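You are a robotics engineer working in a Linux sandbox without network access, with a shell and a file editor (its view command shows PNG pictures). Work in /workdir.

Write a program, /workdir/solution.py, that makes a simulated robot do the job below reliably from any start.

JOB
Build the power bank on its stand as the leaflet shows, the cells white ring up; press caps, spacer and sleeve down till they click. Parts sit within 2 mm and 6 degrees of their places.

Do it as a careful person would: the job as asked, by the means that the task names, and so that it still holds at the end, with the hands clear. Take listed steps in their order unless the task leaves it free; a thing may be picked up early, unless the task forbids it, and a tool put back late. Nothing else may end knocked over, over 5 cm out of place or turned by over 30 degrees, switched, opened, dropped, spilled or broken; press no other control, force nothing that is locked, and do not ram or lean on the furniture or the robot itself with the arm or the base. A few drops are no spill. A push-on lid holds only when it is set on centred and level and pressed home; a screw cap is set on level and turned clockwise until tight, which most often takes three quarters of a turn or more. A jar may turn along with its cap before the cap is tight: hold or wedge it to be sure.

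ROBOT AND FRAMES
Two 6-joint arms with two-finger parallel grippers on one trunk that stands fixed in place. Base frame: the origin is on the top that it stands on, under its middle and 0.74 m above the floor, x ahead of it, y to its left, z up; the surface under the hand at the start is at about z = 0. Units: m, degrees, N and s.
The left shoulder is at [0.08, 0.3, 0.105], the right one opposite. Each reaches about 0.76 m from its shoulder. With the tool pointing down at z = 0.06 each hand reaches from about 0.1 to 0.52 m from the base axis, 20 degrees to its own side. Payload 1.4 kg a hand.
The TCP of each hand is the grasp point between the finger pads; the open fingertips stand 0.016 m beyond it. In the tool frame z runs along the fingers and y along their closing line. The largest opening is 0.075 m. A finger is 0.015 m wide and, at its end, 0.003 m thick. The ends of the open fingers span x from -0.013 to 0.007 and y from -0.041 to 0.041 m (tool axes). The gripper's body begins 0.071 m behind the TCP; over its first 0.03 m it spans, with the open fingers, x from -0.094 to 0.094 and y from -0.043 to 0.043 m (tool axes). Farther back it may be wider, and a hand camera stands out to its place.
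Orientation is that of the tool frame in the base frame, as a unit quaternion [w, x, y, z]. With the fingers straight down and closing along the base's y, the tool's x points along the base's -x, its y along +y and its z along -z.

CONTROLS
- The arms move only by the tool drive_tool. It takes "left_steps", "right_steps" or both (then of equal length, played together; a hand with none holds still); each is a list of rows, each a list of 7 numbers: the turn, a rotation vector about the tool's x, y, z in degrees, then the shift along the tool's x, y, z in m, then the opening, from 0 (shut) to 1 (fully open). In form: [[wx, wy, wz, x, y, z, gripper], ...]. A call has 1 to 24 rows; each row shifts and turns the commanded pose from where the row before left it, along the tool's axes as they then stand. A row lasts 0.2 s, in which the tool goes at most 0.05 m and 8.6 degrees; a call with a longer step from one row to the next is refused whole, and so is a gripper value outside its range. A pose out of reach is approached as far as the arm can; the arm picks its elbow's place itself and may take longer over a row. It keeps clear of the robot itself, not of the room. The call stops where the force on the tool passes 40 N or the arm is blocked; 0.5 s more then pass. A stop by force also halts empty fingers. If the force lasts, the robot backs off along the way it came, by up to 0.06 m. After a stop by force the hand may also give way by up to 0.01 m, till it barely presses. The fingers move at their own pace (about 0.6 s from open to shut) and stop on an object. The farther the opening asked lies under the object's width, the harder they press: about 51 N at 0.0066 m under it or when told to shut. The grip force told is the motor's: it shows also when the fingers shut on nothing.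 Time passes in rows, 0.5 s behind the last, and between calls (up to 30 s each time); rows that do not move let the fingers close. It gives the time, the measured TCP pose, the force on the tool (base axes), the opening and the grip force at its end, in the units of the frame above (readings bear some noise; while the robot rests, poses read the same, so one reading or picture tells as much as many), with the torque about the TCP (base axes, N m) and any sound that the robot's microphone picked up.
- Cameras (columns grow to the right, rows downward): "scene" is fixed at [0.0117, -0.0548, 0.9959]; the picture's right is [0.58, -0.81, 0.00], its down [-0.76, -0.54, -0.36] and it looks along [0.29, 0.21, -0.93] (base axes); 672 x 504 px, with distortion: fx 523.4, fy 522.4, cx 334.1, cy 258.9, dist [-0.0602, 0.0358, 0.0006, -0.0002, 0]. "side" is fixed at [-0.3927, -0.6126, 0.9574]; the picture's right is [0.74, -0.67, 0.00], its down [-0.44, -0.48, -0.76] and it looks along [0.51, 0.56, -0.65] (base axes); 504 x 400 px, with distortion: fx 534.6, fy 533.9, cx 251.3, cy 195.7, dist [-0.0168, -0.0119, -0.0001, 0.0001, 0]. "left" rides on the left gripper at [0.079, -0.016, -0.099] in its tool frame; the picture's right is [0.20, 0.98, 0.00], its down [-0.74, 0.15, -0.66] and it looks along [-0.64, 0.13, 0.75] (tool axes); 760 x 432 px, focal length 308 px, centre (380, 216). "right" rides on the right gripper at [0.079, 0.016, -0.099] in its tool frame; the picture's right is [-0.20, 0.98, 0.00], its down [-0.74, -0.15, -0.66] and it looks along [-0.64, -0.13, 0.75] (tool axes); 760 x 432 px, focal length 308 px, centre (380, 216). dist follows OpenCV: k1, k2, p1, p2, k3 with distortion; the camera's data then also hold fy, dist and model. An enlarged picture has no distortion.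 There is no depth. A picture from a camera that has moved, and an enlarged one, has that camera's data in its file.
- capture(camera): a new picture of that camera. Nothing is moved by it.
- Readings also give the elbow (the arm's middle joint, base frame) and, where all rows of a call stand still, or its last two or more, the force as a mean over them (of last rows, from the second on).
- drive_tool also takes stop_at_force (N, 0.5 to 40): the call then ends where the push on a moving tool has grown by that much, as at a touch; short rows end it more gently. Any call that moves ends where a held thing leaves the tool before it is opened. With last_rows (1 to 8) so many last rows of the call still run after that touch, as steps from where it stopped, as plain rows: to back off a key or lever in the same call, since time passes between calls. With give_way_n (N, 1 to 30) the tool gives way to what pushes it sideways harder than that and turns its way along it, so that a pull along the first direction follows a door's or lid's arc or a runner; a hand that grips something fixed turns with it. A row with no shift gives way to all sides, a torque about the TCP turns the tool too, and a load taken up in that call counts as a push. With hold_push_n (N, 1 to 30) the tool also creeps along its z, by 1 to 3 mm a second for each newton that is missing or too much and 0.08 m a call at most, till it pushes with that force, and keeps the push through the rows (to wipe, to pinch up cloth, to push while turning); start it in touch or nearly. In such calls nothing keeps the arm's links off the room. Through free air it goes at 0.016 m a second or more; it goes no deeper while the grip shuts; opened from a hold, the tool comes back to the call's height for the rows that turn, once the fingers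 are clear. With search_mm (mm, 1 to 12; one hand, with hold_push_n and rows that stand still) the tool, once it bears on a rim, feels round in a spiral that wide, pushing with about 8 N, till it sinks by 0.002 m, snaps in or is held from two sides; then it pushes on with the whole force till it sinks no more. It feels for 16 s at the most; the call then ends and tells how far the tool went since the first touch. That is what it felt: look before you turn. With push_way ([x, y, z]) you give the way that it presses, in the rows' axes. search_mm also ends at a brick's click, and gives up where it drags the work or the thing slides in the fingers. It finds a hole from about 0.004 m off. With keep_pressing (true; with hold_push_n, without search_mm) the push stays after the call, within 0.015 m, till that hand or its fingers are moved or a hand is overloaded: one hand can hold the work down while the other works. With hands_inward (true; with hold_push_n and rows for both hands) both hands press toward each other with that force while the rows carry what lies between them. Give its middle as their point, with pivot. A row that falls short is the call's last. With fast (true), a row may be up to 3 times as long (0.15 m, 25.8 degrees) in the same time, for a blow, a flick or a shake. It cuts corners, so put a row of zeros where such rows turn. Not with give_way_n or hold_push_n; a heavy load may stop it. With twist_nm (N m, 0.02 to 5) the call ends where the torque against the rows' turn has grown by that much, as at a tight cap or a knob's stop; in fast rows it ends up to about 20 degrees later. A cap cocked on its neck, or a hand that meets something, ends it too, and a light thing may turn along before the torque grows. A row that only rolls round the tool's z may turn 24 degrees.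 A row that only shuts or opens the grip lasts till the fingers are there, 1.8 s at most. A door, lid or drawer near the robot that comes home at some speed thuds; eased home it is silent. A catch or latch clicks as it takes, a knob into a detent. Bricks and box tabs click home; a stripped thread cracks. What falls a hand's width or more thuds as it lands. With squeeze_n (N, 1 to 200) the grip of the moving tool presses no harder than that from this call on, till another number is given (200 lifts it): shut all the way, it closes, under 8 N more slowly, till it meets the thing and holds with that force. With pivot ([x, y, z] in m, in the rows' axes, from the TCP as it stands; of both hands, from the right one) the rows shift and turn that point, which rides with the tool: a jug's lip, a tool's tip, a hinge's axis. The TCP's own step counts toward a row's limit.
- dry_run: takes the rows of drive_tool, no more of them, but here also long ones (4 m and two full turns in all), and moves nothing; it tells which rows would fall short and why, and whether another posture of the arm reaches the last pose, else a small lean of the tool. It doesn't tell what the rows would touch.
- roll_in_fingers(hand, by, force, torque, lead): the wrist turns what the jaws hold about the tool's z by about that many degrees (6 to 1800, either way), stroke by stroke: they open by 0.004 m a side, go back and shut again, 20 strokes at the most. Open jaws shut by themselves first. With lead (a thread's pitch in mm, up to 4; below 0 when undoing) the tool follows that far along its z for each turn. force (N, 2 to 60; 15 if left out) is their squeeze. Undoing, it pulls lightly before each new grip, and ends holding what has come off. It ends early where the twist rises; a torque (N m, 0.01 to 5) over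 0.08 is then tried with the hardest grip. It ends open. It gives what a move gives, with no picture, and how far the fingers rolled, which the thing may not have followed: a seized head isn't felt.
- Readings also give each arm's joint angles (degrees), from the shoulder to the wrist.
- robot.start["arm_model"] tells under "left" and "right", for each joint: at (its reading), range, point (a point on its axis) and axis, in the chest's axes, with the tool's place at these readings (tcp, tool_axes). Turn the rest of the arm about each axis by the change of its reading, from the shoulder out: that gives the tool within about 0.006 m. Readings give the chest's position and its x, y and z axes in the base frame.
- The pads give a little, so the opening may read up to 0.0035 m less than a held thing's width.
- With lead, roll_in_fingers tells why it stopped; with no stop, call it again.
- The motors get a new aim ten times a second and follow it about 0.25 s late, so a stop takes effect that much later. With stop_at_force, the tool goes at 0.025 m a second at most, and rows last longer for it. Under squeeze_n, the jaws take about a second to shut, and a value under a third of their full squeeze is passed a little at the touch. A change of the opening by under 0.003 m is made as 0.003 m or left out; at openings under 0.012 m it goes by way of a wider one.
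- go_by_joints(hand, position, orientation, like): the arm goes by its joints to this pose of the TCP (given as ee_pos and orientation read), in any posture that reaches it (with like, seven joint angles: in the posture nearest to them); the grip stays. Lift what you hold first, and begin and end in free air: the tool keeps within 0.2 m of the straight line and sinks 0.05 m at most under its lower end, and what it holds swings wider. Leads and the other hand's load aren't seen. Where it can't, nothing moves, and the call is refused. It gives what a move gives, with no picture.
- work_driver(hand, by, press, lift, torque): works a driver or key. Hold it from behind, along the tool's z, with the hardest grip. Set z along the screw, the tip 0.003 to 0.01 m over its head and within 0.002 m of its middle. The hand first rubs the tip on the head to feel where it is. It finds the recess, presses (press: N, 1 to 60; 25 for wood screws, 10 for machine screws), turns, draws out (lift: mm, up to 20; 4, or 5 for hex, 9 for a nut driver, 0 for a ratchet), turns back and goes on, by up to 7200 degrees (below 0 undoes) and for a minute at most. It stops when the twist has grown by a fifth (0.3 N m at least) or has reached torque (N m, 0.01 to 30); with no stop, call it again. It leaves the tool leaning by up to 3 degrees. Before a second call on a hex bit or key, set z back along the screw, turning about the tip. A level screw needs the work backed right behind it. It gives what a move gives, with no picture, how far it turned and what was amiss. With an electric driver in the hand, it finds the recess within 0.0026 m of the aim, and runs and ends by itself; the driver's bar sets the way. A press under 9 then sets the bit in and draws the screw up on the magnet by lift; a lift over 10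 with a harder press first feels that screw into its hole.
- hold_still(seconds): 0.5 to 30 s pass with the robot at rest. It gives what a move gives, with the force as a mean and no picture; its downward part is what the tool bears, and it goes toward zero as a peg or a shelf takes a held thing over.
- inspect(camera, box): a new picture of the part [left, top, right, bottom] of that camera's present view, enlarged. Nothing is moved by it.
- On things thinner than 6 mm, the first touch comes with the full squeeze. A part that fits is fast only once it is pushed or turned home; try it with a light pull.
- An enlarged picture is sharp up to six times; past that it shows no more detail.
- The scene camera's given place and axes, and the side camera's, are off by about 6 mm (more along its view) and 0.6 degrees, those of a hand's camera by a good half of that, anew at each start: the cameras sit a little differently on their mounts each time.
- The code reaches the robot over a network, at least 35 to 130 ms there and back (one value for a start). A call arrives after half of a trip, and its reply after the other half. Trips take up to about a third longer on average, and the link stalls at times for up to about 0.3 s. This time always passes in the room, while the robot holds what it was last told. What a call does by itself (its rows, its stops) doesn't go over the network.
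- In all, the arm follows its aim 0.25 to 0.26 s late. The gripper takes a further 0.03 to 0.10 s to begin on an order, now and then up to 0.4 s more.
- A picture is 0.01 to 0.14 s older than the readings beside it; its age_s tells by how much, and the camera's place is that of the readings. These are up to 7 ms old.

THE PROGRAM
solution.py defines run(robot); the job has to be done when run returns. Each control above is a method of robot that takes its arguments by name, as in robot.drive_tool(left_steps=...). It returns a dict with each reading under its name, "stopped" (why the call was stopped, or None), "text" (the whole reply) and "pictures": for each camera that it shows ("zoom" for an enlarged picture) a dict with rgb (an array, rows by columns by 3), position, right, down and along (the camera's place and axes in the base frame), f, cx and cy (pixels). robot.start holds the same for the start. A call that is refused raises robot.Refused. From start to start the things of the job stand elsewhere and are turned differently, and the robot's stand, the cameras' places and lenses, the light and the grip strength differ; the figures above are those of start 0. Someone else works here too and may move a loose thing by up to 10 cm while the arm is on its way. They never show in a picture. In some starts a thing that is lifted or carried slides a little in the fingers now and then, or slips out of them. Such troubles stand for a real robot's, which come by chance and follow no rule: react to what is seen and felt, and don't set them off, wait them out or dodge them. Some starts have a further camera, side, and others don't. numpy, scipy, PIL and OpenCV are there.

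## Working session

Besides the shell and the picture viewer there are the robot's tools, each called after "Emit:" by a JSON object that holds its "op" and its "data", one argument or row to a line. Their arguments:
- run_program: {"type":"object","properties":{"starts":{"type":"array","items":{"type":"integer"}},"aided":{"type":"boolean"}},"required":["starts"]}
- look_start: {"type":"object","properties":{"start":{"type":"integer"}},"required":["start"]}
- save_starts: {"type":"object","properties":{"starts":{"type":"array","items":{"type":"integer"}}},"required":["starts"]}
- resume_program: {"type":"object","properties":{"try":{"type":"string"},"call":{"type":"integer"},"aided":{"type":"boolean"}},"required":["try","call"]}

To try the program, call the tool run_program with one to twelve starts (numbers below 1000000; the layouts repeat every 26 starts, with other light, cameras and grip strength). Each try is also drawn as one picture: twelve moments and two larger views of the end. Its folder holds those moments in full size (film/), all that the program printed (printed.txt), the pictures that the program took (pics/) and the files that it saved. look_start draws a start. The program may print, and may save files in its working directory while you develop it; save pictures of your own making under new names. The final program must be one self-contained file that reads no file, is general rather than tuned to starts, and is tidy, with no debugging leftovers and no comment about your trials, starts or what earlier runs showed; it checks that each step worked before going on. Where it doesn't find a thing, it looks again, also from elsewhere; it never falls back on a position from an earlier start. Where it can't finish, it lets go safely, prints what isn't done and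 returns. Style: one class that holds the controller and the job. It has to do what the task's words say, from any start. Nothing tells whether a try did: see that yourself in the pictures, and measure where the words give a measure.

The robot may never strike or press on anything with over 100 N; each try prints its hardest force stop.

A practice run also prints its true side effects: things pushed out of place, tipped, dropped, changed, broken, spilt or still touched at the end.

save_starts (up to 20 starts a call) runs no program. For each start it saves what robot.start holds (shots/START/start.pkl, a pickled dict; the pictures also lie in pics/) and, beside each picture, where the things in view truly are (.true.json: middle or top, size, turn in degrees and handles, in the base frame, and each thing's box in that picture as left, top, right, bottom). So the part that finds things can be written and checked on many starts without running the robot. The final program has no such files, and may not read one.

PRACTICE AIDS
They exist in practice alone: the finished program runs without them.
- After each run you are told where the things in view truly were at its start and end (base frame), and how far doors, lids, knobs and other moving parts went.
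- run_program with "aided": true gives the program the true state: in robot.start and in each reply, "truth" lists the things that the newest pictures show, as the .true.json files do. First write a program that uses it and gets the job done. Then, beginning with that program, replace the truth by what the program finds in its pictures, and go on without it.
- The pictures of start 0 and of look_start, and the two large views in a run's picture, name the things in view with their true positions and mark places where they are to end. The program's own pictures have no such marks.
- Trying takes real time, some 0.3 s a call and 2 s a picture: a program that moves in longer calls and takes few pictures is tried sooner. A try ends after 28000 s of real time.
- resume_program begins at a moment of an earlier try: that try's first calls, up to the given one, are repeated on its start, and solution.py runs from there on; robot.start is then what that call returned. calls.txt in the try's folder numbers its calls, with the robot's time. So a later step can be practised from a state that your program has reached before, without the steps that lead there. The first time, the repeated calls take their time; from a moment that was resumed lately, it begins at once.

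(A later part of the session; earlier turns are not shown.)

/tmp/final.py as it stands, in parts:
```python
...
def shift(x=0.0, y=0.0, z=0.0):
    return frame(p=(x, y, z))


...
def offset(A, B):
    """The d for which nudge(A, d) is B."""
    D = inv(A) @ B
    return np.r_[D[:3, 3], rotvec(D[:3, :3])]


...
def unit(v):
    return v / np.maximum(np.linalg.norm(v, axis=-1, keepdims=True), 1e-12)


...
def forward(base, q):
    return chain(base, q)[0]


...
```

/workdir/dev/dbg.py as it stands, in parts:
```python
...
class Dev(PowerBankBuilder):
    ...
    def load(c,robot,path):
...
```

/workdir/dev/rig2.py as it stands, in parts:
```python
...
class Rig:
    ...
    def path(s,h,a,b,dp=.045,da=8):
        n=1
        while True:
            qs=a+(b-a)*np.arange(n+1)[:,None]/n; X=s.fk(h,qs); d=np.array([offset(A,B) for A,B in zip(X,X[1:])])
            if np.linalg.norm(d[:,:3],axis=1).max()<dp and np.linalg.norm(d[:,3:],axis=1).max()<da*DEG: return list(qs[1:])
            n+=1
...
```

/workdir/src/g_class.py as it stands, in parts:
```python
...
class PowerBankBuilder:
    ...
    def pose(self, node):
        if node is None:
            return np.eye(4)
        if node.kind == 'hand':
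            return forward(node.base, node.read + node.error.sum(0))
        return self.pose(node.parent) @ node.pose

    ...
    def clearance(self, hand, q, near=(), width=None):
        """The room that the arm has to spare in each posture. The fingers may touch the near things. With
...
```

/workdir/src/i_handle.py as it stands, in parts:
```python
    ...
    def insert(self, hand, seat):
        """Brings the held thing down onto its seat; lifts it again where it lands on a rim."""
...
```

```bash
cd /workdir; sed -n 1,200p dev/dbg.py | grep -n "moves\|def \|pickle" | head -40; sed -n 505,514p runs/060_start154/calls.txt | cut -c1-420
```

```text
5:    def __init__(s,robot,n=0): s._r=robot; s.n=n; s.start=robot.start; s.Refused=robot.Refused; s.last=robot.start; s.truth={}
6:    def __getattr__(s,k):
8:        def g(**kw):
17:def LOG(*a):
20:def f2(a,n=2): return '['+' '.join(f'{x:.{n}f}' for x in np.ravel(a))+']'
21:def pack(v): return Record(**{**{k:x for k,x in v.__dict__.items() if k not in('tints','coarse')},'image':cv2.imencode('.jpg',np.clip(v.image*.8,0,255).astype(np.uint8),[1,97,cv2.IMWRITE_JPEG_SAMPLING_FACTOR,cv2.IMWRITE_JPEG_SAMPLING_FACTOR_444])[1]})
24:    def __init__(s,robot):
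26:    def note(s,what,*a):
34:                with open('obs.pkl','ab') as f: pickle.dump(dict(n=n,id=view.id,f=view.f,centre=view.centre,kind=thing.kind,Z=Z,fit=fit,good=good,held=any(thing.parent is h for h in s.hands),built=getattr(thing,'seat',None) is not None,
45:    def follow(s,hand,goals,scatter=2.,**o):
49:    def send(s,hand,aims,**o):
54:                with open('moves.pkl','ab') as f: pickle.dump(dict(n=s.robot.n,hand=hand.name,r0=r0,a0=a0,aims=np.array(aims),r1=hand.read,held=hand.held and hand.held.kind,F=s.reading[hand.name+'_contact_force'],T=s.reading[hand.name+'_torque'],who=[sys._getframe(k).f_code.co_name for k in (1,2,3,4)],stop=s.reading['stopped'],sag=hand.sag,fr=hand.friction,t=s.reading['clock']),f)
55:    def search(s,views):
60:    def true(s,t):
65:    def identify(s,t,*a):
67:    def tell(s,*kinds):
76:    def snap(s,tag):
78:        pickle.dump(s.__dict__,open(f'state_{tag}.pkl','wb')); s.robot=r; s.setbacks=sb; s.field=fl; s.reading=rd; LOG('SNAP',tag,r.n)
80:    def load(c,robot,path):
81:        s=c.__new__(c); s.__dict__=pickle.load(open(path,'rb')); s.robot=Counter(robot,s.n) if robot else Record(n=0)
105:    def send(s,hand,aims,**o):
117:    def loose(s,part): return [s.only] if s.only is not None else super().loose(part)
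122:    def take(s,hand,thing,*a):
126:    def send(s,hand,aims,**o):
141:    def build(s):
505 819.9 s drive_tool
506 820.0 s inspect
507 822.2 s drive_tool
508 823.0 s drive_tool
509 823.1 s inspect
510 824.1 s drive_tool
511 824.9 s drive_tool
512 826.4 s drive_tool
513 826.5 s inspect
514 832.1 s drive_tool
```

```bash
cd /workdir; export OMP_NUM_THREADS=1; cat > /tmp/st3.py <<'E'
exec(open('/tmp/st2.py').read().split('print(len(rows))')[0])
import sys,pickle; sys.path.insert(0,'/workdir/dev')
from dbg import *
def moves(run):
    M=[]
    with open(f'/workdir/runs/{run}/moves.pkl','rb') as f:
        while True:
            try: M.append(pickle.load(f))
            except EOFError: return M
out=[];cache={}
for r in rows:
    if r[0] not in cache:
        try: cache={r[0]:moves(r[0])}
        except FileNotFoundError: continue
    M=[m for m in cache[r[0]] if r[1]<m['n']<=r[1]+4]
    if len(M)<2: continue
    base=BASES[M[0]['hand']]; X0=forward(base,M[0]['r0'])@shift(z=TIP)
    ds=[(m['who'][0],np.round(offset(X0,forward(base,m['r1'])@shift(z=TIP))[:3]*1e3,1)) for m in M]
    rad=unit((X0[:3,3]-base)*[1,1,0])
    out.append((r[4][2]>2.9,abs(X0[:3,1]@rad),np.linalg.norm((X0[:3,3]-base)[:2]),ds,r[0],r[1],[round(m['t']-M[0]['t'],1) for m in M]))
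print(len(out),'radial share pct',np.percentile([o[1] for o in out],[10,25,50,75,90]).round(2),'radius',np.percentile([o[2] for o in out],[10,25,50,75,90]).round(2))
for o in out:
    if o[0]: print(round(o[1],2),round(o[2],2),*o[3:])
print('relax dy',np.percentile([abs(o[3][0][1][1]) for o in out],[50,90,99]),'dx',np.percentile([abs(o[3][0][1][0]) for o in out],[50,90,99]),'dz',np.percentile([o[3][0][1][2] for o in out],[1,10,50,90,99]))
E
python3 /tmp/st3.py
```

```text
177 radial share pct [0.4  0.65 0.77 0.89 0.98] radius [0.2  0.26 0.29 0.36 0.44]
0.99 0.15 [('send', array([ 0. , -0.5,  0.2])), ('send', array([ 0.3, -0.5, -0.3])), ('send', array([  0.6,   0.6, -23.6]))] 056_start126 777 [0.0, 0.9, 2.5]
0.84 0.28 [('relax', array([-0.2, -0.3, -0.4])), ('grip', array([ 0.2,  0.1, -0.8])), ('follow', array([  1. ,   0.3, -22.2]))] 059_start137 414 [0.0, 1.0, 2.6]
0.85 0.29 [('relax', array([-0.5, -0.3, -0.9])), ('grip', array([-0. ,  0. , -0.9])), ('follow', array([ -0.7,   0.5, -26.3]))] 059_start146 420 [0.0, 1.2, 3.1]
0.93 0.41 [('relax', array([ 0.2, -0. , -1.1])), ('grip', array([ 0.2, -0. , -1.1])), ('follow', array([  3.7,   0.1, -20.4]))] 060_start154 509 [0.0, 0.8, 2.3]
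relax dy [0.3 0.7 0.9] dx [0.3   0.8   1.324] dz [-2.22 -1.3  -0.6   0.    0.6 ]
```

```bash
cd /workdir; grep -n "def likely_poses" -B42 -A48 src/d_vision.py; sed -n 1340,1392p runs/060_start152/log.txt | grep -v "observe.*scene" | cut -c1-190
```

```text
322-def covered(view, patches, margin):
323-    """Mask of the pixels within a margin of convex patches: (points in the camera's axes, whether it is filled)."""
324-    mask = np.zeros(view.image.shape[:2], np.uint8)
325-    for points, filled in patches:
326-        if points[:, 2].min() > 0.03:
327-            hull = cv2.convexHull(np.rint(pixels(view, points)).astype(np.int32))
328-            cv2.polylines(mask, [hull], True, 1, int(2 * margin * view.f / points[:, 2].mean()) + 1)
329-            if filled:
330-                cv2.fillConvexPoly(mask, hull, 1)
331-    return mask > 0
332-
333-
334-def silhouette(view, X, shape, margin):
335-    """Mask of the pixels within a margin of a shape that has the pose X in the camera's axes."""
336-    return covered(view, [(apply(X, shape.corners), True)], margin)
337-
338-
339-def grown(mask, by):
340-    """The mask widened by so many pixels."""
341-    return cv2.distanceTransform((~mask).astype(np.uint8), cv2.DIST_L2, 3) <= by
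342-
343-
344-def colour_votes(view, kind, explained, scale):
345-    """How much each pixel speaks for a thing of that kind: its colour does, unless the patch is too wide or
346-    is explained by something else, and bare ground speaks against it. The scale is in pixels to the metre."""
347-    size = (MODELS[kind].high - MODELS[kind].low) * scale
348-    own = cleaned(coloured(view, kind) & ~explained, 2) > 0
349-    gap, wide = min(0.011 * scale, 0.45 * size[1]), 0.8 * np.linalg.norm(np.sort(size)[:2])
350-    own = ~grown(~grown(own, gap), gap)
351-    own &= ~grown(~grown(~own, wide), 1.5 * wide)
352-    return np.where(own, 1, np.where(coloured(view, 'table', 'card'), -1, -0.25 * ~explained)).astype(np.float32)
353-
354-
355-def skin(shape, dice, count=120):
356-    """Points all over a shape, counted from its middle, and the outward area that each stands for."""
357-    hull = ConvexHull(shape.corners - shape.middle)
358-    corners = hull.points[hull.simplices]
359-    areas = np.linalg.norm(np.cross(corners[:, 1] - corners[:, 0], corners[:, 2] - corners[:, 0]), axis=1) / 2
360-    faces = np.searchsorted(np.cumsum(areas), (np.arange(count) + 0.5) * areas.sum() / count)
361-    return np.einsum('ij,ijk->ik', dice.dirichlet(np.ones(3), count), corners[faces]), hull.equations[faces, :3] / count
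362-
363-
364:def likely_poses(sights, shape, rests, region, apart):
365-    """Poses, however tilted, in which a shape covers the most votes of all the sights, with their merits, best
366-    first. A sight is a view, its camera's pose and its votes; the region is a box for the shape's middle."""
367-    dice = np.random.default_rng(0)
368-    points, areas = np.float32(skin(shape, dice))
369-
370-    def merit(turns, middles):
371-        R = np.float32(np.swapaxes(turns.as_matrix(), 1, 2))
372-        where, facing = points @ R + np.float32(middles[:, None]), areas @ R
373-        lowest, outside = where[..., 2].min(1), np.abs(middles - middles.clip(*region)).sum(1)
374-        total = -(np.minimum(lowest, 0) / 0.02) ** 2 - 0.5 * np.abs(lowest) - 10 * outside
375-        for view, eye, votes in sights:
376-            ray = where - np.float32(eye[:3, 3])
377-            shown = np.maximum(-np.sum(facing * unit(ray), -1), 0)
378-            total += np.sum(shown * lookup(view, votes, ray @ np.float32(eye[:3, :3])), 1)
379-        return total
380-
381-    middles = [region.mean(0)]
382-    for view, eye, votes in sights:
383-        way = rays(view, dice.permutation(np.argwhere(votes > 0))[:, ::-1]) @ eye[:3, :3].T
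384-        way = np.tile(way[way[:, 2] < -0.2], (1 + 4000 // (len(way) + 1), 1))
385-        heights = region[0, 2] + np.ptp(region[:, 2]) * dice.random((len(way), 1)) ** 2
386-        spots = eye[:3, 3] + way * (heights - eye[2, 3]) / way[:, 2:]
387-        middles += list(spots[np.all(spots == spots.clip(*region), 1)][:4000])
388-    middles = np.array(middles)
389-    turns = (Rotation.from_euler('xyz', dice.normal(0, [0.15, 0.15, 20], middles.shape))
390-             * Rotation.from_matrix(dice.choice(rests, len(middles))[:, :3, :3]))
391-    scores, chosen = merit(turns, middles), []
392-    for _ in range(32):
393-        chosen.append(scores.argmax())
394-        scores[np.linalg.norm(middles - middles[chosen[-1]], axis=1) < 0.04] -= 0.03
395-        scores[chosen[-1]] = -np.inf
396-    turns, middles, parents = turns[chosen], middles[chosen], np.repeat(np.arange(32), 40)
397-    for scale in np.geomspace(1, 0.06, 22):
398-        jumps = dice.normal(0, scale, (len(parents), 6)) * dice.random((len(parents), 6)) ** 2
399-        jumps[::40] = 0
400-        turns = Rotation.from_rotvec(0.7 * jumps[:, 3:]) * turns[parents]
401-        middles = middles[parents] + 0.025 * jumps[:, :3]
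402-        scores = merit(turns, middles)
403-        best = np.arange(32) * 40 + scores.reshape(32, 40).argmax(1)
404-        best = best[np.argsort(-scores[best])]
405-        turns, middles, scores = turns[best], middles[best], scores[best]
406-    return [(frame(turns[k].as_matrix(), middles[k]) @ shift(*-shape.middle), scores[k]) for k in range(32)
407-            if np.all(np.linalg.norm(middles[:k] - middles[k], axis=1) > apart)]
760 observe dust cap left f1230 OK m1.00 s0.76 [-0.4 -1.9 2.0 0.6 2.7 1.7]
   TEXT every row is in reach
762    mv l 6 t1178 d [-2.0 -1.6 4.4 -3.8 2.6 -2.7] miss [-0.50 0.03 -0.18 0.35 0.51 -0.71] F [1.2 0.4 1.7]
762 lowered [0.65 -0.23 -1.01 -0.46 0.16 -0.21]
   TEXT every row is in reach
764    mv l 13 t1182 d [0.0 0.4 0.0 0.0 0.0 0.0] miss [0.10 -0.27 0.00 0.00 0.00 -0.10] F [-0.9 -0.3 1.3]
764 lowered [0.66 -0.05 -0.76 -0.48 0.26 -0.40]
   TEXT every row is in reach
766 width dust cap 18.60
   TEXT every row is in reach
   TEXT stopped in row 5 (left hand): the held thing left the tool; the commanded pose is now the measured one
768 LOST dust cap [219 315 134]
768    mv l 6 t1186 d [-0.0 1.0 -7.5 6.5 0.0 -0.0] miss [-0.10 0.27 1.18 -1.25 -0.10 -0.10] F [-1.3 0.1 -1.6]
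768 TROUBLE the left arm was stopped: stopped in row 5 (left hand): the held thing left the tool; the commanded pose is now the measured one
769 route left 0.0 [2 -24 27 60 -8 13 60 -8 13]
770    mv l 13 t1191 d [57.7 15.6 -14.3 2.5 -1.5 2.6] miss [0.60 0.48 0.06 -0.64 0.20 1.10] F [-0.2 -1.0 -1.6]
SNAP search782 782
782 rough dust cap [224 332 5]
782 route left 0.0 [61 -8 13 -1 -22 40 -1 -22 40]
783    mv l 10 t1196 d [-61.7 -14.5 26.8 -4.4 12.3 -104.2] miss [1.15 0.07 0.08 -0.28 -0.02 2.25] F [0.8 1.1 0.6]
784 observe stand kept f307 OK m0.66 s0.68 [-2.1 -2.5 -1.2 -0.1 -0.0 -0.8]
785 route left 0.0 [0 -22 40 -12 -52 31 -12 -52 31]
786    mv l 18 t1202 d [-12.1 -29.8 -8.6 8.8 0.3 70.9] miss [0.24 -0.45 0.01 -0.30 -0.08 0.41] F [0.1 0.9 -1.6]
787 observe stand kept f307 OK m0.67 s0.45 [-2.5 1.2 -1.6 0.4 0.2 -0.3]
787 observe holder kept f307 OK m1.00 s0.86 [-2.1 2.4 -4.5 1.0 -0.2 -0.3]
   TRUTH dust cap [202 314 114] z [0.106, 0.121] yaw -163.0 tilt 58 | est [215 319 112] yaw -4 tilt 45
SNAP close788 788
788 observe dust cap kept f1230 OK m0.80 s1.00 [-3.4 2.3 1.8 20.7 8.9 16.5]
788 observe dust cap kept f1230 NO m0.18 s0.95 [1.2 -0.0 -1.6 4.9 10.1 3.8]
788 observe dust cap kept f1230 OK m0.72 s1.00 [-2.5 -0.5 -0.7 -1.6 1.3 -14.5]
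788 observe dust cap kept f1230 NO m0.28 s0.99 [-5.7 1.6 -1.8 -5.6 14.8 -20.2]
788 observe dust cap kept f1230 OK m0.63 s0.89 [-1.7 1.6 0.0 -2.3 -14.9 5.5]
788 observe dust cap kept f1230 NO m0.29 s0.80 [-3.3 3.1 -1.7 -7.6 -7.4 8.0]
788 observe dust cap kept f1230 OK m0.64 s0.99 [-3.8 -1.8 0.3 0.0 4.6 -1.1]
788 observe dust cap kept f1230 NO m0.38 s0.86 [-2.6 -3.6 -1.4 4.4 1.8 -15.6]
788 observe dust cap kept f1230 NO m0.33 s1.00 [0.8 4.0 5.9 -1.4 0.3 -23.0]
788 observe dust cap kept f1230 NO m0.42 s0.72 [-5.2 -1.6 1.7 -0.2 -0.2 1.1]
788 observe dust cap kept f1230 OK m0.71 s1.00 [1.4 0.6 -1.5 -1.4 -8.5 -4.3]
788 observe dust cap kept f1230 NO m0.28 s0.93 [-2.3 2.1 -0.2 -0.5 -3.8 -6.4]
788 observe dust cap kept f1230 OK m0.78 s1.00 [-0.6 -1.2 1.8 -2.5 8.0 4.3]
788 observe dust cap kept f1230 NO m0.45 s0.92 [2.3 -2.1 -0.5 -0.9 3.0 -0.5]
788 observe dust cap kept f1230 OK m0.80 s1.00 [-0.4 0.1 0.3 1.0 4.0 0.3]
788 observe dust cap kept f1230 NO m0.31 s0.94 [0.9 -1.7 -0.0 1.3 0.5 -0.3]
788 observe dust cap kept f1230 OK m0.79 s1.00 [0.4 0.2 -0.6 0.9 -2.5 -0.2]
788 observe dust cap kept f1230 NO m0.30 s0.94 [-3.9 2.4 1.6 0.2 0.5 -3.7]
788 identify dust cap 44:102/80 135:60/72 45:38/62 134:37/64 49:0/0 130:0/0 0r:0/0 59r:0/0 59r:0/0 90r:0/0 90r:0/0 180r:0/0 0r:0/41 137:45/71 42:95/78 65:84/79 114:81/78
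788 IDENT False
   TRUTH dust cap [202 314 114] z [0.106, 0.121] yaw -163.0 tilt 58 | est [215 319 112] yaw -4 tilt 45
788 route left 0.0 [-12 -52 31 60 -8 13 60 -8 13]
789    mv l 11 t1207 d [71.8 44.1 -18.4 -3.2 -12.7 29.6] miss [0.00 -0.02 0.36 -0.44 0.30 -0.50] F [-0.6 -1.8 -0.8]
```

```bash
cd /workdir; grep -n "TRUTH\|rough\|observe stand scene.*OK\|TEXT [^e]" runs/060_start152/log.txt | awk -F: '$1>1390' | cut -c1-140 | head -50
```

```text
1393:801 observe stand scene f1705 OK m0.94 s0.72 [-0.3 0.2 0.8 -0.1 -0.0 -0.1]
1397:801 rough dust cap [224 332 6]
1407:   TRUTH dust cap [202 314 114] z [0.106, 0.121] yaw -163.0 tilt 58 | est [211 319 114] yaw -7 tilt 57
1426:   TRUTH dust cap [202 314 114] z [0.106, 0.121] yaw -163.0 tilt 58 | est [211 315 117] yaw -4 tilt 134
1429:822 observe stand scene f1705 OK m0.73 s0.72 [-0.1 0.1 0.7 -0.1 -0.0 0.0]
1430:822 observe stand scene f1705 OK m0.74 s0.72 [-0.1 0.1 0.7 -0.1 -0.0 0.1]
1431:822 observe stand scene f1705 OK m0.76 s0.73 [-0.1 0.0 0.7 -0.5 -0.1 0.0]
1435:822 rough dust cap [223 332 7]
1445:   TRUTH dust cap [204 367 108] z [0.104, 0.113] yaw 93.0 tilt 0 | est [223 332 9] yaw -170 tilt 49
1481:   TRUTH dust cap [204 367 108] z [0.104, 0.113] yaw 93.0 tilt 0 | est [223 332 9] yaw -170 tilt 49
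1486:844 observe stand scene f1705 OK m0.95 s0.72 [-0.2 0.1 0.9 -0.1 -0.0 -0.1]
1500:858 rough dust cap [235 386 9]
1509:   TEXT heard: pop
1512:   TRUTH dust cap [307 390 16] z [0.009, 0.023] yaw 103.0 tilt 101 | est [235 387 7] yaw -42 tilt 34
1548:   TRUTH dust cap [287 345 40] z [0.035, 0.046] yaw 92.0 tilt 169 | est [224 378 33] yaw -85 tilt 129
1553:882 observe stand scene f1705 OK m0.77 s0.72 [-0.2 0.2 0.3 -0.0 -0.0 -0.0]
1554:882 observe stand scene f1705 OK m0.77 s0.72 [-0.2 0.2 0.3 -0.0 -0.0 -0.1]
1559:882 rough dust cap [300 351 6]
1569:   TRUTH dust cap [287 345 40] z [0.035, 0.046] yaw 92.0 tilt 169 | est [295 347 39] yaw 79 tilt 10
1601:   TRUTH dust cap [287 345 40] z [0.035, 0.046] yaw 92.0 tilt 169 | est [295 346 44] yaw 79 tilt 170
1611:905 rough dust cap [297 347 33]
1621:   TRUTH dust cap [287 345 40] z [0.035, 0.046] yaw 92.0 tilt 169 | est [295 350 35] yaw 76 tilt 9
1653:   TRUTH dust cap [287 345 40] z [0.035, 0.046] yaw 92.0 tilt 169 | est [296 350 40] yaw 76 tilt 171
1657:926 observe stand scene f1705 OK m0.76 s0.72 [-0.2 0.0 0.2 -0.0 -0.0 -0.1]
1658:926 observe stand scene f1705 OK m0.77 s0.72 [-0.2 0.0 0.2 -0.0 -0.0 -0.1]
1663:926 rough dust cap [301 353 4]
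1671:   TRUTH dust cap [287 345 40] z [0.035, 0.046] yaw 92.0 tilt 169 | est [295 349 39] yaw 86 tilt 9
1703:   TRUTH dust cap [287 345 40] z [0.035, 0.046] yaw 92.0 tilt 169 | est [293 349 44] yaw 92 tilt 173
1706:947 observe stand scene f1705 OK m0.76 s0.73 [-0.1 0.0 -0.0 -0.0 -0.0 -0.0]
1707:947 observe stand scene f1705 OK m0.77 s0.72 [-0.1 0.0 0.0 -0.0 -0.0 -0.1]
1712:947 rough dust cap [301 352 8]
1721:   TRUTH dust cap [287 345 40] z [0.035, 0.046] yaw 92.0 tilt 169 | est [293 346 39] yaw -103 tilt 54
1757:   TRUTH dust cap [287 345 40] z [0.035, 0.046] yaw 92.0 tilt 169 | est [293 348 38] yaw -90 tilt 34
1760:967 observe stand scene f1705 OK m0.66 s0.73 [-0.0 -0.0 0.0 0.0 -0.0 -0.0]
1761:967 observe stand scene f1705 OK m0.65 s0.73 [-0.0 -0.0 0.0 -0.0 -0.0 -0.1]
1766:967 rough dust cap [297 348 33]
1774:   TRUTH dust cap [287 345 40] z [0.035, 0.046] yaw 92.0 tilt 169 | est [296 349 37] yaw 73 tilt 13
1810:   TRUTH dust cap [287 345 40] z [0.035, 0.046] yaw 92.0 tilt 169 | est [294 349 41] yaw 92 tilt 169
1815:989 observe stand scene f1705 OK m0.78 s0.73 [-0.1 0.0 0.0 -0.0 -0.0 -0.1]
1816:989 observe stand scene f1705 OK m0.77 s0.72 [-0.1 0.0 0.0 -0.0 -0.0 -0.1]
1835:1017 observe stand scene f1705 OK m0.77 s0.72 [-0.1 0.0 -0.0 -0.0 0.0 -0.0]
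1836:1017 observe stand scene f1705 OK m0.77 s0.72 [-0.1 0.0 0.0 -0.0 0.0 -0.0]
1855:1046 observe stand scene f1705 OK m0.76 s0.72 [-0.2 -0.1 -0.3 -0.0 0.0 -0.0]
1856:1046 observe stand scene f1705 OK m0.77 s0.72 [-0.2 -0.1 -0.3 -0.0 0.0 -0.1]
1861:1046 rough dust cap [301 352 5]
1869:   TRUTH dust cap [287 345 40] z [0.035, 0.046] yaw 92.0 tilt 169 | est [294 349 39] yaw 82 tilt 15
1902:   TRUTH dust cap [287 345 40] z [0.035, 0.046] yaw 92.0 tilt 169 | est [295 348 44] yaw 82 tilt 165
1905:1067 observe stand scene f1705 OK m0.77 s0.72 [-0.0 -0.0 -0.1 -0.0 0.0 -0.0]
1906:1067 observe stand scene f1705 OK m0.77 s0.72 [-0.0 -0.0 -0.1 -0.0 0.0 -0.1]
1911:1067 rough dust cap [301 352 10]
```

```bash
cd /workdir; sed -n '1426,1445p;1500,1512p' runs/060_start152/log.txt | grep -v "observe.*scene" | cut -c1-190; cat src/b_arm.py | sed -n 1,82p
```

```text
   TRUTH dust cap [202 314 114] z [0.106, 0.121] yaw -163.0 tilt 58 | est [211 315 117] yaw -4 tilt 134
809 route left 0.0 [-12 -52 31 -45 -8 13 -45 -8 13]
810    mv l 15 t1223 d [-33.4 43.5 -18.3 -3.4 -10.3 29.5] miss [0.20 0.08 0.06 -0.14 -0.20 -0.30] F [0.2 1.1 -1.8]
SNAP search822 822
822 rough dust cap [223 332 7]
822 route left 0.0 [-45 -10 7 4 -35 46 4 -35 46]
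   TEXT every row is in reach
824    mv l 22 t1232 d [48.4 -27.2 33.8 -13.2 6.9 -36.6] miss [0.25 0.03 -0.10 0.27 0.02 -0.02] F [1.3 -0.8 0.5]
825 observe stand kept f307 OK m0.62 s0.51 [-0.9 -2.3 1.4 -0.8 0.2 0.1]
825 observe holder kept f307 OK m0.99 s0.28 [0.8 -2.3 2.6 -0.2 -0.0 0.1]
826 route left 0.0 [4 -35 46 -1 -22 39 -1 -22 39]
   TEXT every row is in reach
828    mv l 14 t1236 d [-5.0 13.6 -7.1 8.1 5.7 -66.3] miss [-0.39 -0.01 0.10 0.41 0.22 -0.35] F [-1.6 0.0 -0.5]
829 observe stand kept f307 OK m0.69 s0.68 [-0.8 -1.5 -0.5 -0.1 -0.2 -0.4]
   TRUTH dust cap [204 367 108] z [0.104, 0.113] yaw 93.0 tilt 0 | est [223 332 9] yaw -170 tilt 49
858 rough dust cap [235 386 9]
858 route right 0.0 [0 -9 13 -60 -8 13 -60 -8 13]
859    mv r 13 t1262 d [-60.3 1.0 -0.5 -0.1 0.3 -0.9] miss [0.20 0.18 0.06 -0.34 0.30 0.40] F [0.3 1.4 -1.9]
859 route left 0.0 [0 -8 12 57 -15 25 58 -19 41]
860    mv l 16 t1266 d [58.3 -10.4 28.4 -8.2 -31.5 98.5] miss [-0.98 -0.06 0.39 -0.03 0.90 -0.72] F [0.6 1.6 0.7]
861 observe stand kept f307 OK m0.62 s0.64 [1.1 1.5 -1.5 0.1 -0.1 -0.3]
861 observe holder kept f307 NO None
862 route left 0.0 [53 -22 20 16 -19 37 16 -19 37]
   TEXT every row is in reach
   TEXT heard: pop
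865    mv l 35 t1275 d [-41.6 -0.5 -4.1 -1.5 43.7 -182.8] miss [0.17 0.39 0.05 -1.23 -0.14 0.31] F [-0.1 -0.1 1.7]
866 observe stand kept f307 NO m0.45 s0.41 [0.7 -1.2 -2.1 -0.4 -0.2 0.1]
   TRUTH dust cap [307 390 16] z [0.009, 0.023] yaw 103.0 tilt 101 | est [235 387 7] yaw -42 tilt 34


# ---------------------------------------------------------------- the arms

UPPER_ARM, FOREARM, WRIST_LINK = 0.264, np.array([0.245, 0.0, 0.06]), 0.074
SHOULDER = np.array([0.02, 0.0, 0.1051])
WRIST_TO_TCP, WRIST_MOTOR = np.array([0.044, 0.0, 0.1662]), np.array([0.0, 0.0, 0.05])
TOOL_AT_ZERO = np.array([[0.0, 0.0, 1.0], [0.0, 1.0, 0.0], [-1.0, 0.0, 0.0]])
BASES = {'left': np.array([0.06, 0.3, 0.0]), 'right': np.array([0.06, -0.3, 0.0])}
OPEN = 0.075
LIMITS = np.array([[-145, -86, -84, -87, -86, -116], [145, 115, 82, 87, 86, 116]]) * DEG
STRETCHED = np.array([-180, -180, -58, -180, -180, -180]) * DEG


def about(axis, angle):
    """Rotation matrices about the x (0), y (1) or z (2) axis for an array of angles."""
    R = np.zeros(np.shape(angle) + (3, 3))
    i, j = (axis + 1) % 3, (axis + 2) % 3
    R[..., axis, axis] = 1
    R[..., i, i] = R[..., j, j] = np.cos(angle)
    R[..., j, i] = np.sin(angle)
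    R[..., i, j] = -R[..., j, i]
    return R


def chain(base, q):
    """Tool poses and the shoulder, elbow, forearm end, wrist and wrist motor points for arrays of joint angles."""
    q = np.asarray(q)
    R = about(2, q[..., 0])
    joints = [base + R @ SHOULDER]
    for k, link in ((1, EZ * UPPER_ARM), (2, FOREARM), (3, EX * WRIST_LINK)):
        R = R @ about(1, q[..., k])
        joints.append(joints[-1] + R @ link)
    joints.append(joints[-1] + R @ WRIST_MOTOR)
    R = R @ about(2, q[..., 4]) @ about(0, q[..., 5]) @ TOOL_AT_ZERO
    X = np.zeros(q.shape[:-1] + (4, 4))
    X[..., :3, :3], X[..., :3, 3], X[..., 3, 3] = R, joints[3] + R @ WRIST_TO_TCP, 1
    return X, np.stack(joints, -2)


def forward(base, q):
    return chain(base, q)[0]


def inverse(base, X):
    """Joint angles (elbow up) for arrays of tool poses; NaN where the arm is too short."""
    R = X[..., :3, :3]
    w = X[..., :3, 3] - R @ WRIST_TO_TCP - base
    q1 = np.arctan2(w[..., 1], w[..., 0])
    M = about(2, -q1) @ R @ TOOL_AT_ZERO.T
    pitch = np.arctan2(-M[..., 2, 0], M[..., 0, 0])
    a = np.hypot(w[..., 0], w[..., 1]) - WRIST_LINK * np.cos(pitch) - SHOULDER[0]
    b = w[..., 2] + WRIST_LINK * np.sin(pitch) - SHOULDER[2]
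    fore = np.linalg.norm(FOREARM)
    c = (a * a + b * b - UPPER_ARM ** 2 - fore ** 2) / (2 * UPPER_ARM * fore)
    bend = np.arccos(np.where(np.abs(c) < 0.98, c, np.nan))
    q2 = np.arctan2(a, b) - np.arctan2(fore * np.sin(bend), UPPER_ARM + fore * np.cos(bend))
    q3 = bend - np.arctan2(FOREARM[0], FOREARM[2])
    return np.stack([q1, q2, q3, pitch - q2 - q3, np.arcsin(np.clip(M[..., 1, 0], -1, 1)),
                     np.arctan2(-M[..., 1, 2], M[..., 1, 1])], -1)


def slack(q):
    """Distance of the joint angles from their nearest limit; negative where they are out of reach."""
    return np.nan_to_num(np.minimum(q - LIMITS[0], LIMITS[1] - q).min(-1), nan=-1.0)


def steps(base, path):
    """The tool's shifts and turns from each posture to the next."""
    X = forward(base, path)
    return np.array([offset(A, B) for A, B in zip(X, X[1:])])


def strides(base, path):
    """The lengths of those shifts and turns, as shares of a comfortable row."""
    return np.linalg.norm(steps(base, path).reshape(-1, 2, 3), axis=2) / [0.045, 8 * DEG]


def jacobian(base, q):
    """Motion of the tool along and about its own axes for each joint."""
    X = forward(base, np.vstack([q, q + 1e-5 * np.eye(6)]))
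    return np.array([offset(X[0], Y) for Y in X[1:]]).T / 1e-5
```

```bash
cd /workdir; export OMP_NUM_THREADS=1; cat > /tmp/t.py <<'E'
import sys,pickle; sys.path.insert(0,'/workdir/dev')
from dbg import *
import glob
print(sorted(glob.glob('runs/060_start152/state_*8[0-9][0-9].pkl')))
M=[]
with open('runs/060_start152/moves.pkl','rb') as f:
    while True:
        try: M.append(pickle.load(f))
        except EOFError: break
b=Dev.load(None,'runs/060_start152/state_search858.pkl'); h=b.hands[0]; h.opening=OPEN
b.hands[1].read=np.array([-60,-8,13,80,0,0])*DEG
for m in M:
    if m['n'] in (824,828,860,864,865):
        q=np.vstack([m['r0'],m['aims']]); print(m['n'],m['who'],np.round(m['r0']/DEG),np.round(m['r1']/DEG)); print(np.round(b.clearance(h,q)*1e3))
        print(np.round(forward(h.base,q)[::4,:3,3]*1e3).tolist())
print(np.round(b.pose(b.stand),3), np.round(h.error.sum(0)/DEG,1))
E
python3 /tmp/t.py; grep -n "def hand_balls" -B22 -A48 src/e_room.py
```

```text
['runs/060_start152/state_close809.pkl', 'runs/060_start152/state_close830.pkl', 'runs/060_start152/state_close867.pkl', 'runs/060_start152/state_close890.pkl', 'runs/060_start152/state_search801.pkl', 'runs/060_start152/state_search822.pkl', 'runs/060_start152/state_search844.pkl', 'runs/060_start152/state_search858.pkl', 'runs/060_start152/state_search882.pkl']
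824 ['follow', 'follow', 'move', 'travel'] [-45.  -8.  13.  82.  -0.  -0.] [  4. -35.  46.  70.   7. -37.]
[42. 42. 43. 43. 44. 44. 44. 43. 42. 41. 40. 39. 29. 18.  8.  1.  2.  3.  5.  1. -3. -5. -6.]
[[202.0, 158.0, 164.0], [203.0, 163.0, 191.0], [209.0, 189.0, 178.0], [209.0, 236.0, 148.0], [198.0, 279.0, 113.0], [186.0, 301.0, 88.0]]
828 ['follow', 'follow', 'move', 'travel'] [  4. -35.  46.  70.   7. -37.] [  -2.  -22.   39.   78.   13. -104.]
[-4. -1. -1. -1. -1. -1. -1. -1. -1. -1. -1. -1. -1. -1. -1.]
[[184.0, 301.0, 88.0], [190.0, 297.0, 91.0], [206.0, 290.0, 91.0], [221.0, 291.0, 90.0]]
860 ['follow', 'follow', 'move', 'travel'] [ 0. -8. 12. 82. -0. -0.] [ 57. -19.  41.  74. -31.  97.]
[42. 38. 35. 33. 35. 32. 30. 24. 22. 20. 20. 20. 20. 16. 15.  8.  5.]
[[261.0, 299.0, 166.0], [240.0, 337.0, 158.0], [213.0, 397.0, 143.0], [203.0, 422.0, 140.0], [188.0, 414.0, 78.0]]
865 ['follow', 'follow', 'move', 'travel'] [ 57. -19.  41.  74. -31.  97.] [ 16. -19.  37.  72.  12. -85.]
[ 3. 10. 14. 25. 46. 54. 45. 45. 43. 42. 41. 39. 37. 35. 32. 28. 25. 16.  9.  6.  9.  5. -0.  3.  9. 11.  8.  6.  4.  2.  1.  0. -2. -4. -5. -5.]
[[188.0, 410.0, 79.0], [202.0, 425.0, 172.0], [202.0, 423.0, 169.0], [195.0, 410.0, 159.0], [189.0, 388.0, 146.0], [192.0, 365.0, 132.0], [205.0, 348.0, 115.0], [220.0, 343.0, 98.0], [231.0, 343.0, 88.0]]
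[[-0.071 -0.997  0.008  0.214]
 [ 0.997 -0.071 -0.005  0.345]
 [ 0.006  0.008  1.     0.   ]
 [ 0.     0.     0.     1.   ]] [-0.7  0.  -0.4 -1.7  2.3  0.9]
49-    heights[(x < 0) | (np.min([np.hypot(*(COLUMNS - X[:2, 3]).T).T for X, _, _ in FIXTURES], 0) < 0.1)] = 0
50-    heights[y > y[:, bare.sum(0) > 10].max() - GRID] = np.inf
51-    across = np.stack([cv2.distanceTransform((heights <= z).astype(np.uint8), cv2.DIST_L2, 5) for z in LEVELS], -1)
52-    across = np.minimum(across, 100) * GRID
53-    return np.stack([np.hypot(across, np.maximum(z - LEVELS - 0.005, 0)).min(-1) for z in LEVELS], -1) - np.maximum(
54-        heights[..., None].clip(0, 1) - LEVELS, 0) / 3
55-
56-
57-def room_distance(field, points):
58-    where = np.concatenate([(points[..., :2] - BENCH[0]) / GRID, points[..., 2:] / LEVELS[1]], -1)
59-    return map_coordinates(field, np.moveaxis(where, -1, 0), order=1, mode='nearest')
60-
61-
62-def prism_distance(X, high, radius, points):
63-    """Signed distance of points from an upright prism with rounded corners that stands with its middle at pose X."""
64-    p = apply(inv(X), points)
65-    a, b = np.abs(p[..., 0]) - high[0] + radius, np.abs(p[..., 1]) - high[1] + radius
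66-    side = np.hypot(np.maximum(a, 0), np.maximum(b, 0)) + np.minimum(np.maximum(a, b), 0) - radius
67-    up = np.abs(p[..., 2] - high[2] / 2) - high[2] / 2
68-    return np.hypot(np.maximum(side, 0), np.maximum(up, 0)) + np.minimum(np.maximum(side, up), 0)
69-
70-
71:def hand_balls(hand, width):
72-    """Balls (x, y, z, radius, room to spare) on the gripper and the way of its fingers, in the tool's axes."""
73-    rows = (((-3, 4), 1.4, 14.5, 1.5, 0), ((-11, -3, 5), 2, 6, 2, 0), ((-18, -7, 4), 3, -3, 3, 0),
74-            ((-29, -14, 1), 6, -16, 6, 1), ((-45, -24, -3), 11, -32, 11, 3), ((-80, -45, -8), 14, -50, 14, 4))
75-    finger = np.array([(x, *rest) for xs, *rest in rows for x in xs]) * MM
76-    body = [(x, y, -64, 18, 5) for x in (-77, -44, -11) for y in (-27, 0, 27)]
77-    body += [(-29, 0, -16, 6, 1), (-45, 0, -32, 11, 3), (-80, 0, -50, 14, 4),
78-             (79, -16 * np.sign(hand.base[1]), -99, 20, 5), (50, 0, -90, 16, 5), (20, 0, -85, 16, 5),
79-             (-44, 0, -100, 30, 6), (-44, 0, -135, 30, 6), (-44, 0, -166, 36, 8), (-44, 0, -200, 36, 8)]
80-    finger[:, 1] += width / 2
81-    return np.vstack([finger, finger * [1, -1, 1, 1, 1], np.array(body) * MM])
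82-
83-
84-def placed(X, balls):
85-    """The centres of the balls for arrays of tool poses."""
86-    return balls[:, :3] @ np.swapaxes(X[..., :3, :3], -1, -2) + X[..., None, :3, 3]
87-
88-
89-def mount_distance(points):
90-    """Signed distance of points from the zones round the bases and the pole that the robot keeps its hands out of."""
91-    over = np.array([np.abs(points - base) - BASE_BOX for base in BASES.values()])
92-    boxes = np.linalg.norm(np.maximum(over, 0), axis=-1) + np.minimum(over.max(-1), 0)
93-    cone = np.hypot(points[..., 0], points[..., 1]) - POLE_CONE[0] + POLE_CONE[1] * points[..., 2]
94-    return np.minimum(boxes.min(0), cone)
95-
96-
97-def body_room(hand, q):
98-    """How far the commanded postures keep the open hand from where the robot stops it for its own body's sake."""
99-    balls = hand_balls(hand, OPEN)
100-    X, joints = chain(hand.base, q)
101-    p, shoulder, arm = placed(X, balls), joints[..., :1, :], joints[..., 1:2, :] - joints[..., :1, :]
102-    along = np.clip(np.sum((p - shoulder) * arm, -1, keepdims=True) / UPPER_ARM ** 2, 0, 1)
103-    gap = np.linalg.norm(p - shoulder - along * arm, axis=-1) - UPPER_ARM_RADIUS
104-    return (np.minimum(gap, mount_distance(p)) - balls[:, 3]).min(-1)
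105-
106-
107-def load_balls(X, shape):
108-    """Balls on the surface of a held thing."""
109-    counts = np.ceil((shape.high - shape.low) / 0.028).astype(int) + 1
110-    r = 2 * MM
111-    points = list(itertools.product(*(np.linspace(a + r, b - r, n) for a, b, n in zip(shape.low, shape.high, counts))))
112-    return np.c_[apply(X, points), np.full(len(points), r), np.zeros(len(points))]
113-
114-
115-def arm_balls(base, q, carried):
116-    """Centres, radii and wanted spare room of the balls that the tool carries and of those on the arm."""
117-    X, joints = chain(base, q)
118-    return (np.concatenate([placed(X, carried), ARM_BALLS[:, :5] @ joints], -2), np.r_[carried[:, 3], ARM_BALLS[:, 5]],
119-            np.r_[carried[:, 4], np.full(len(ARM_BALLS), 0.01)])
```

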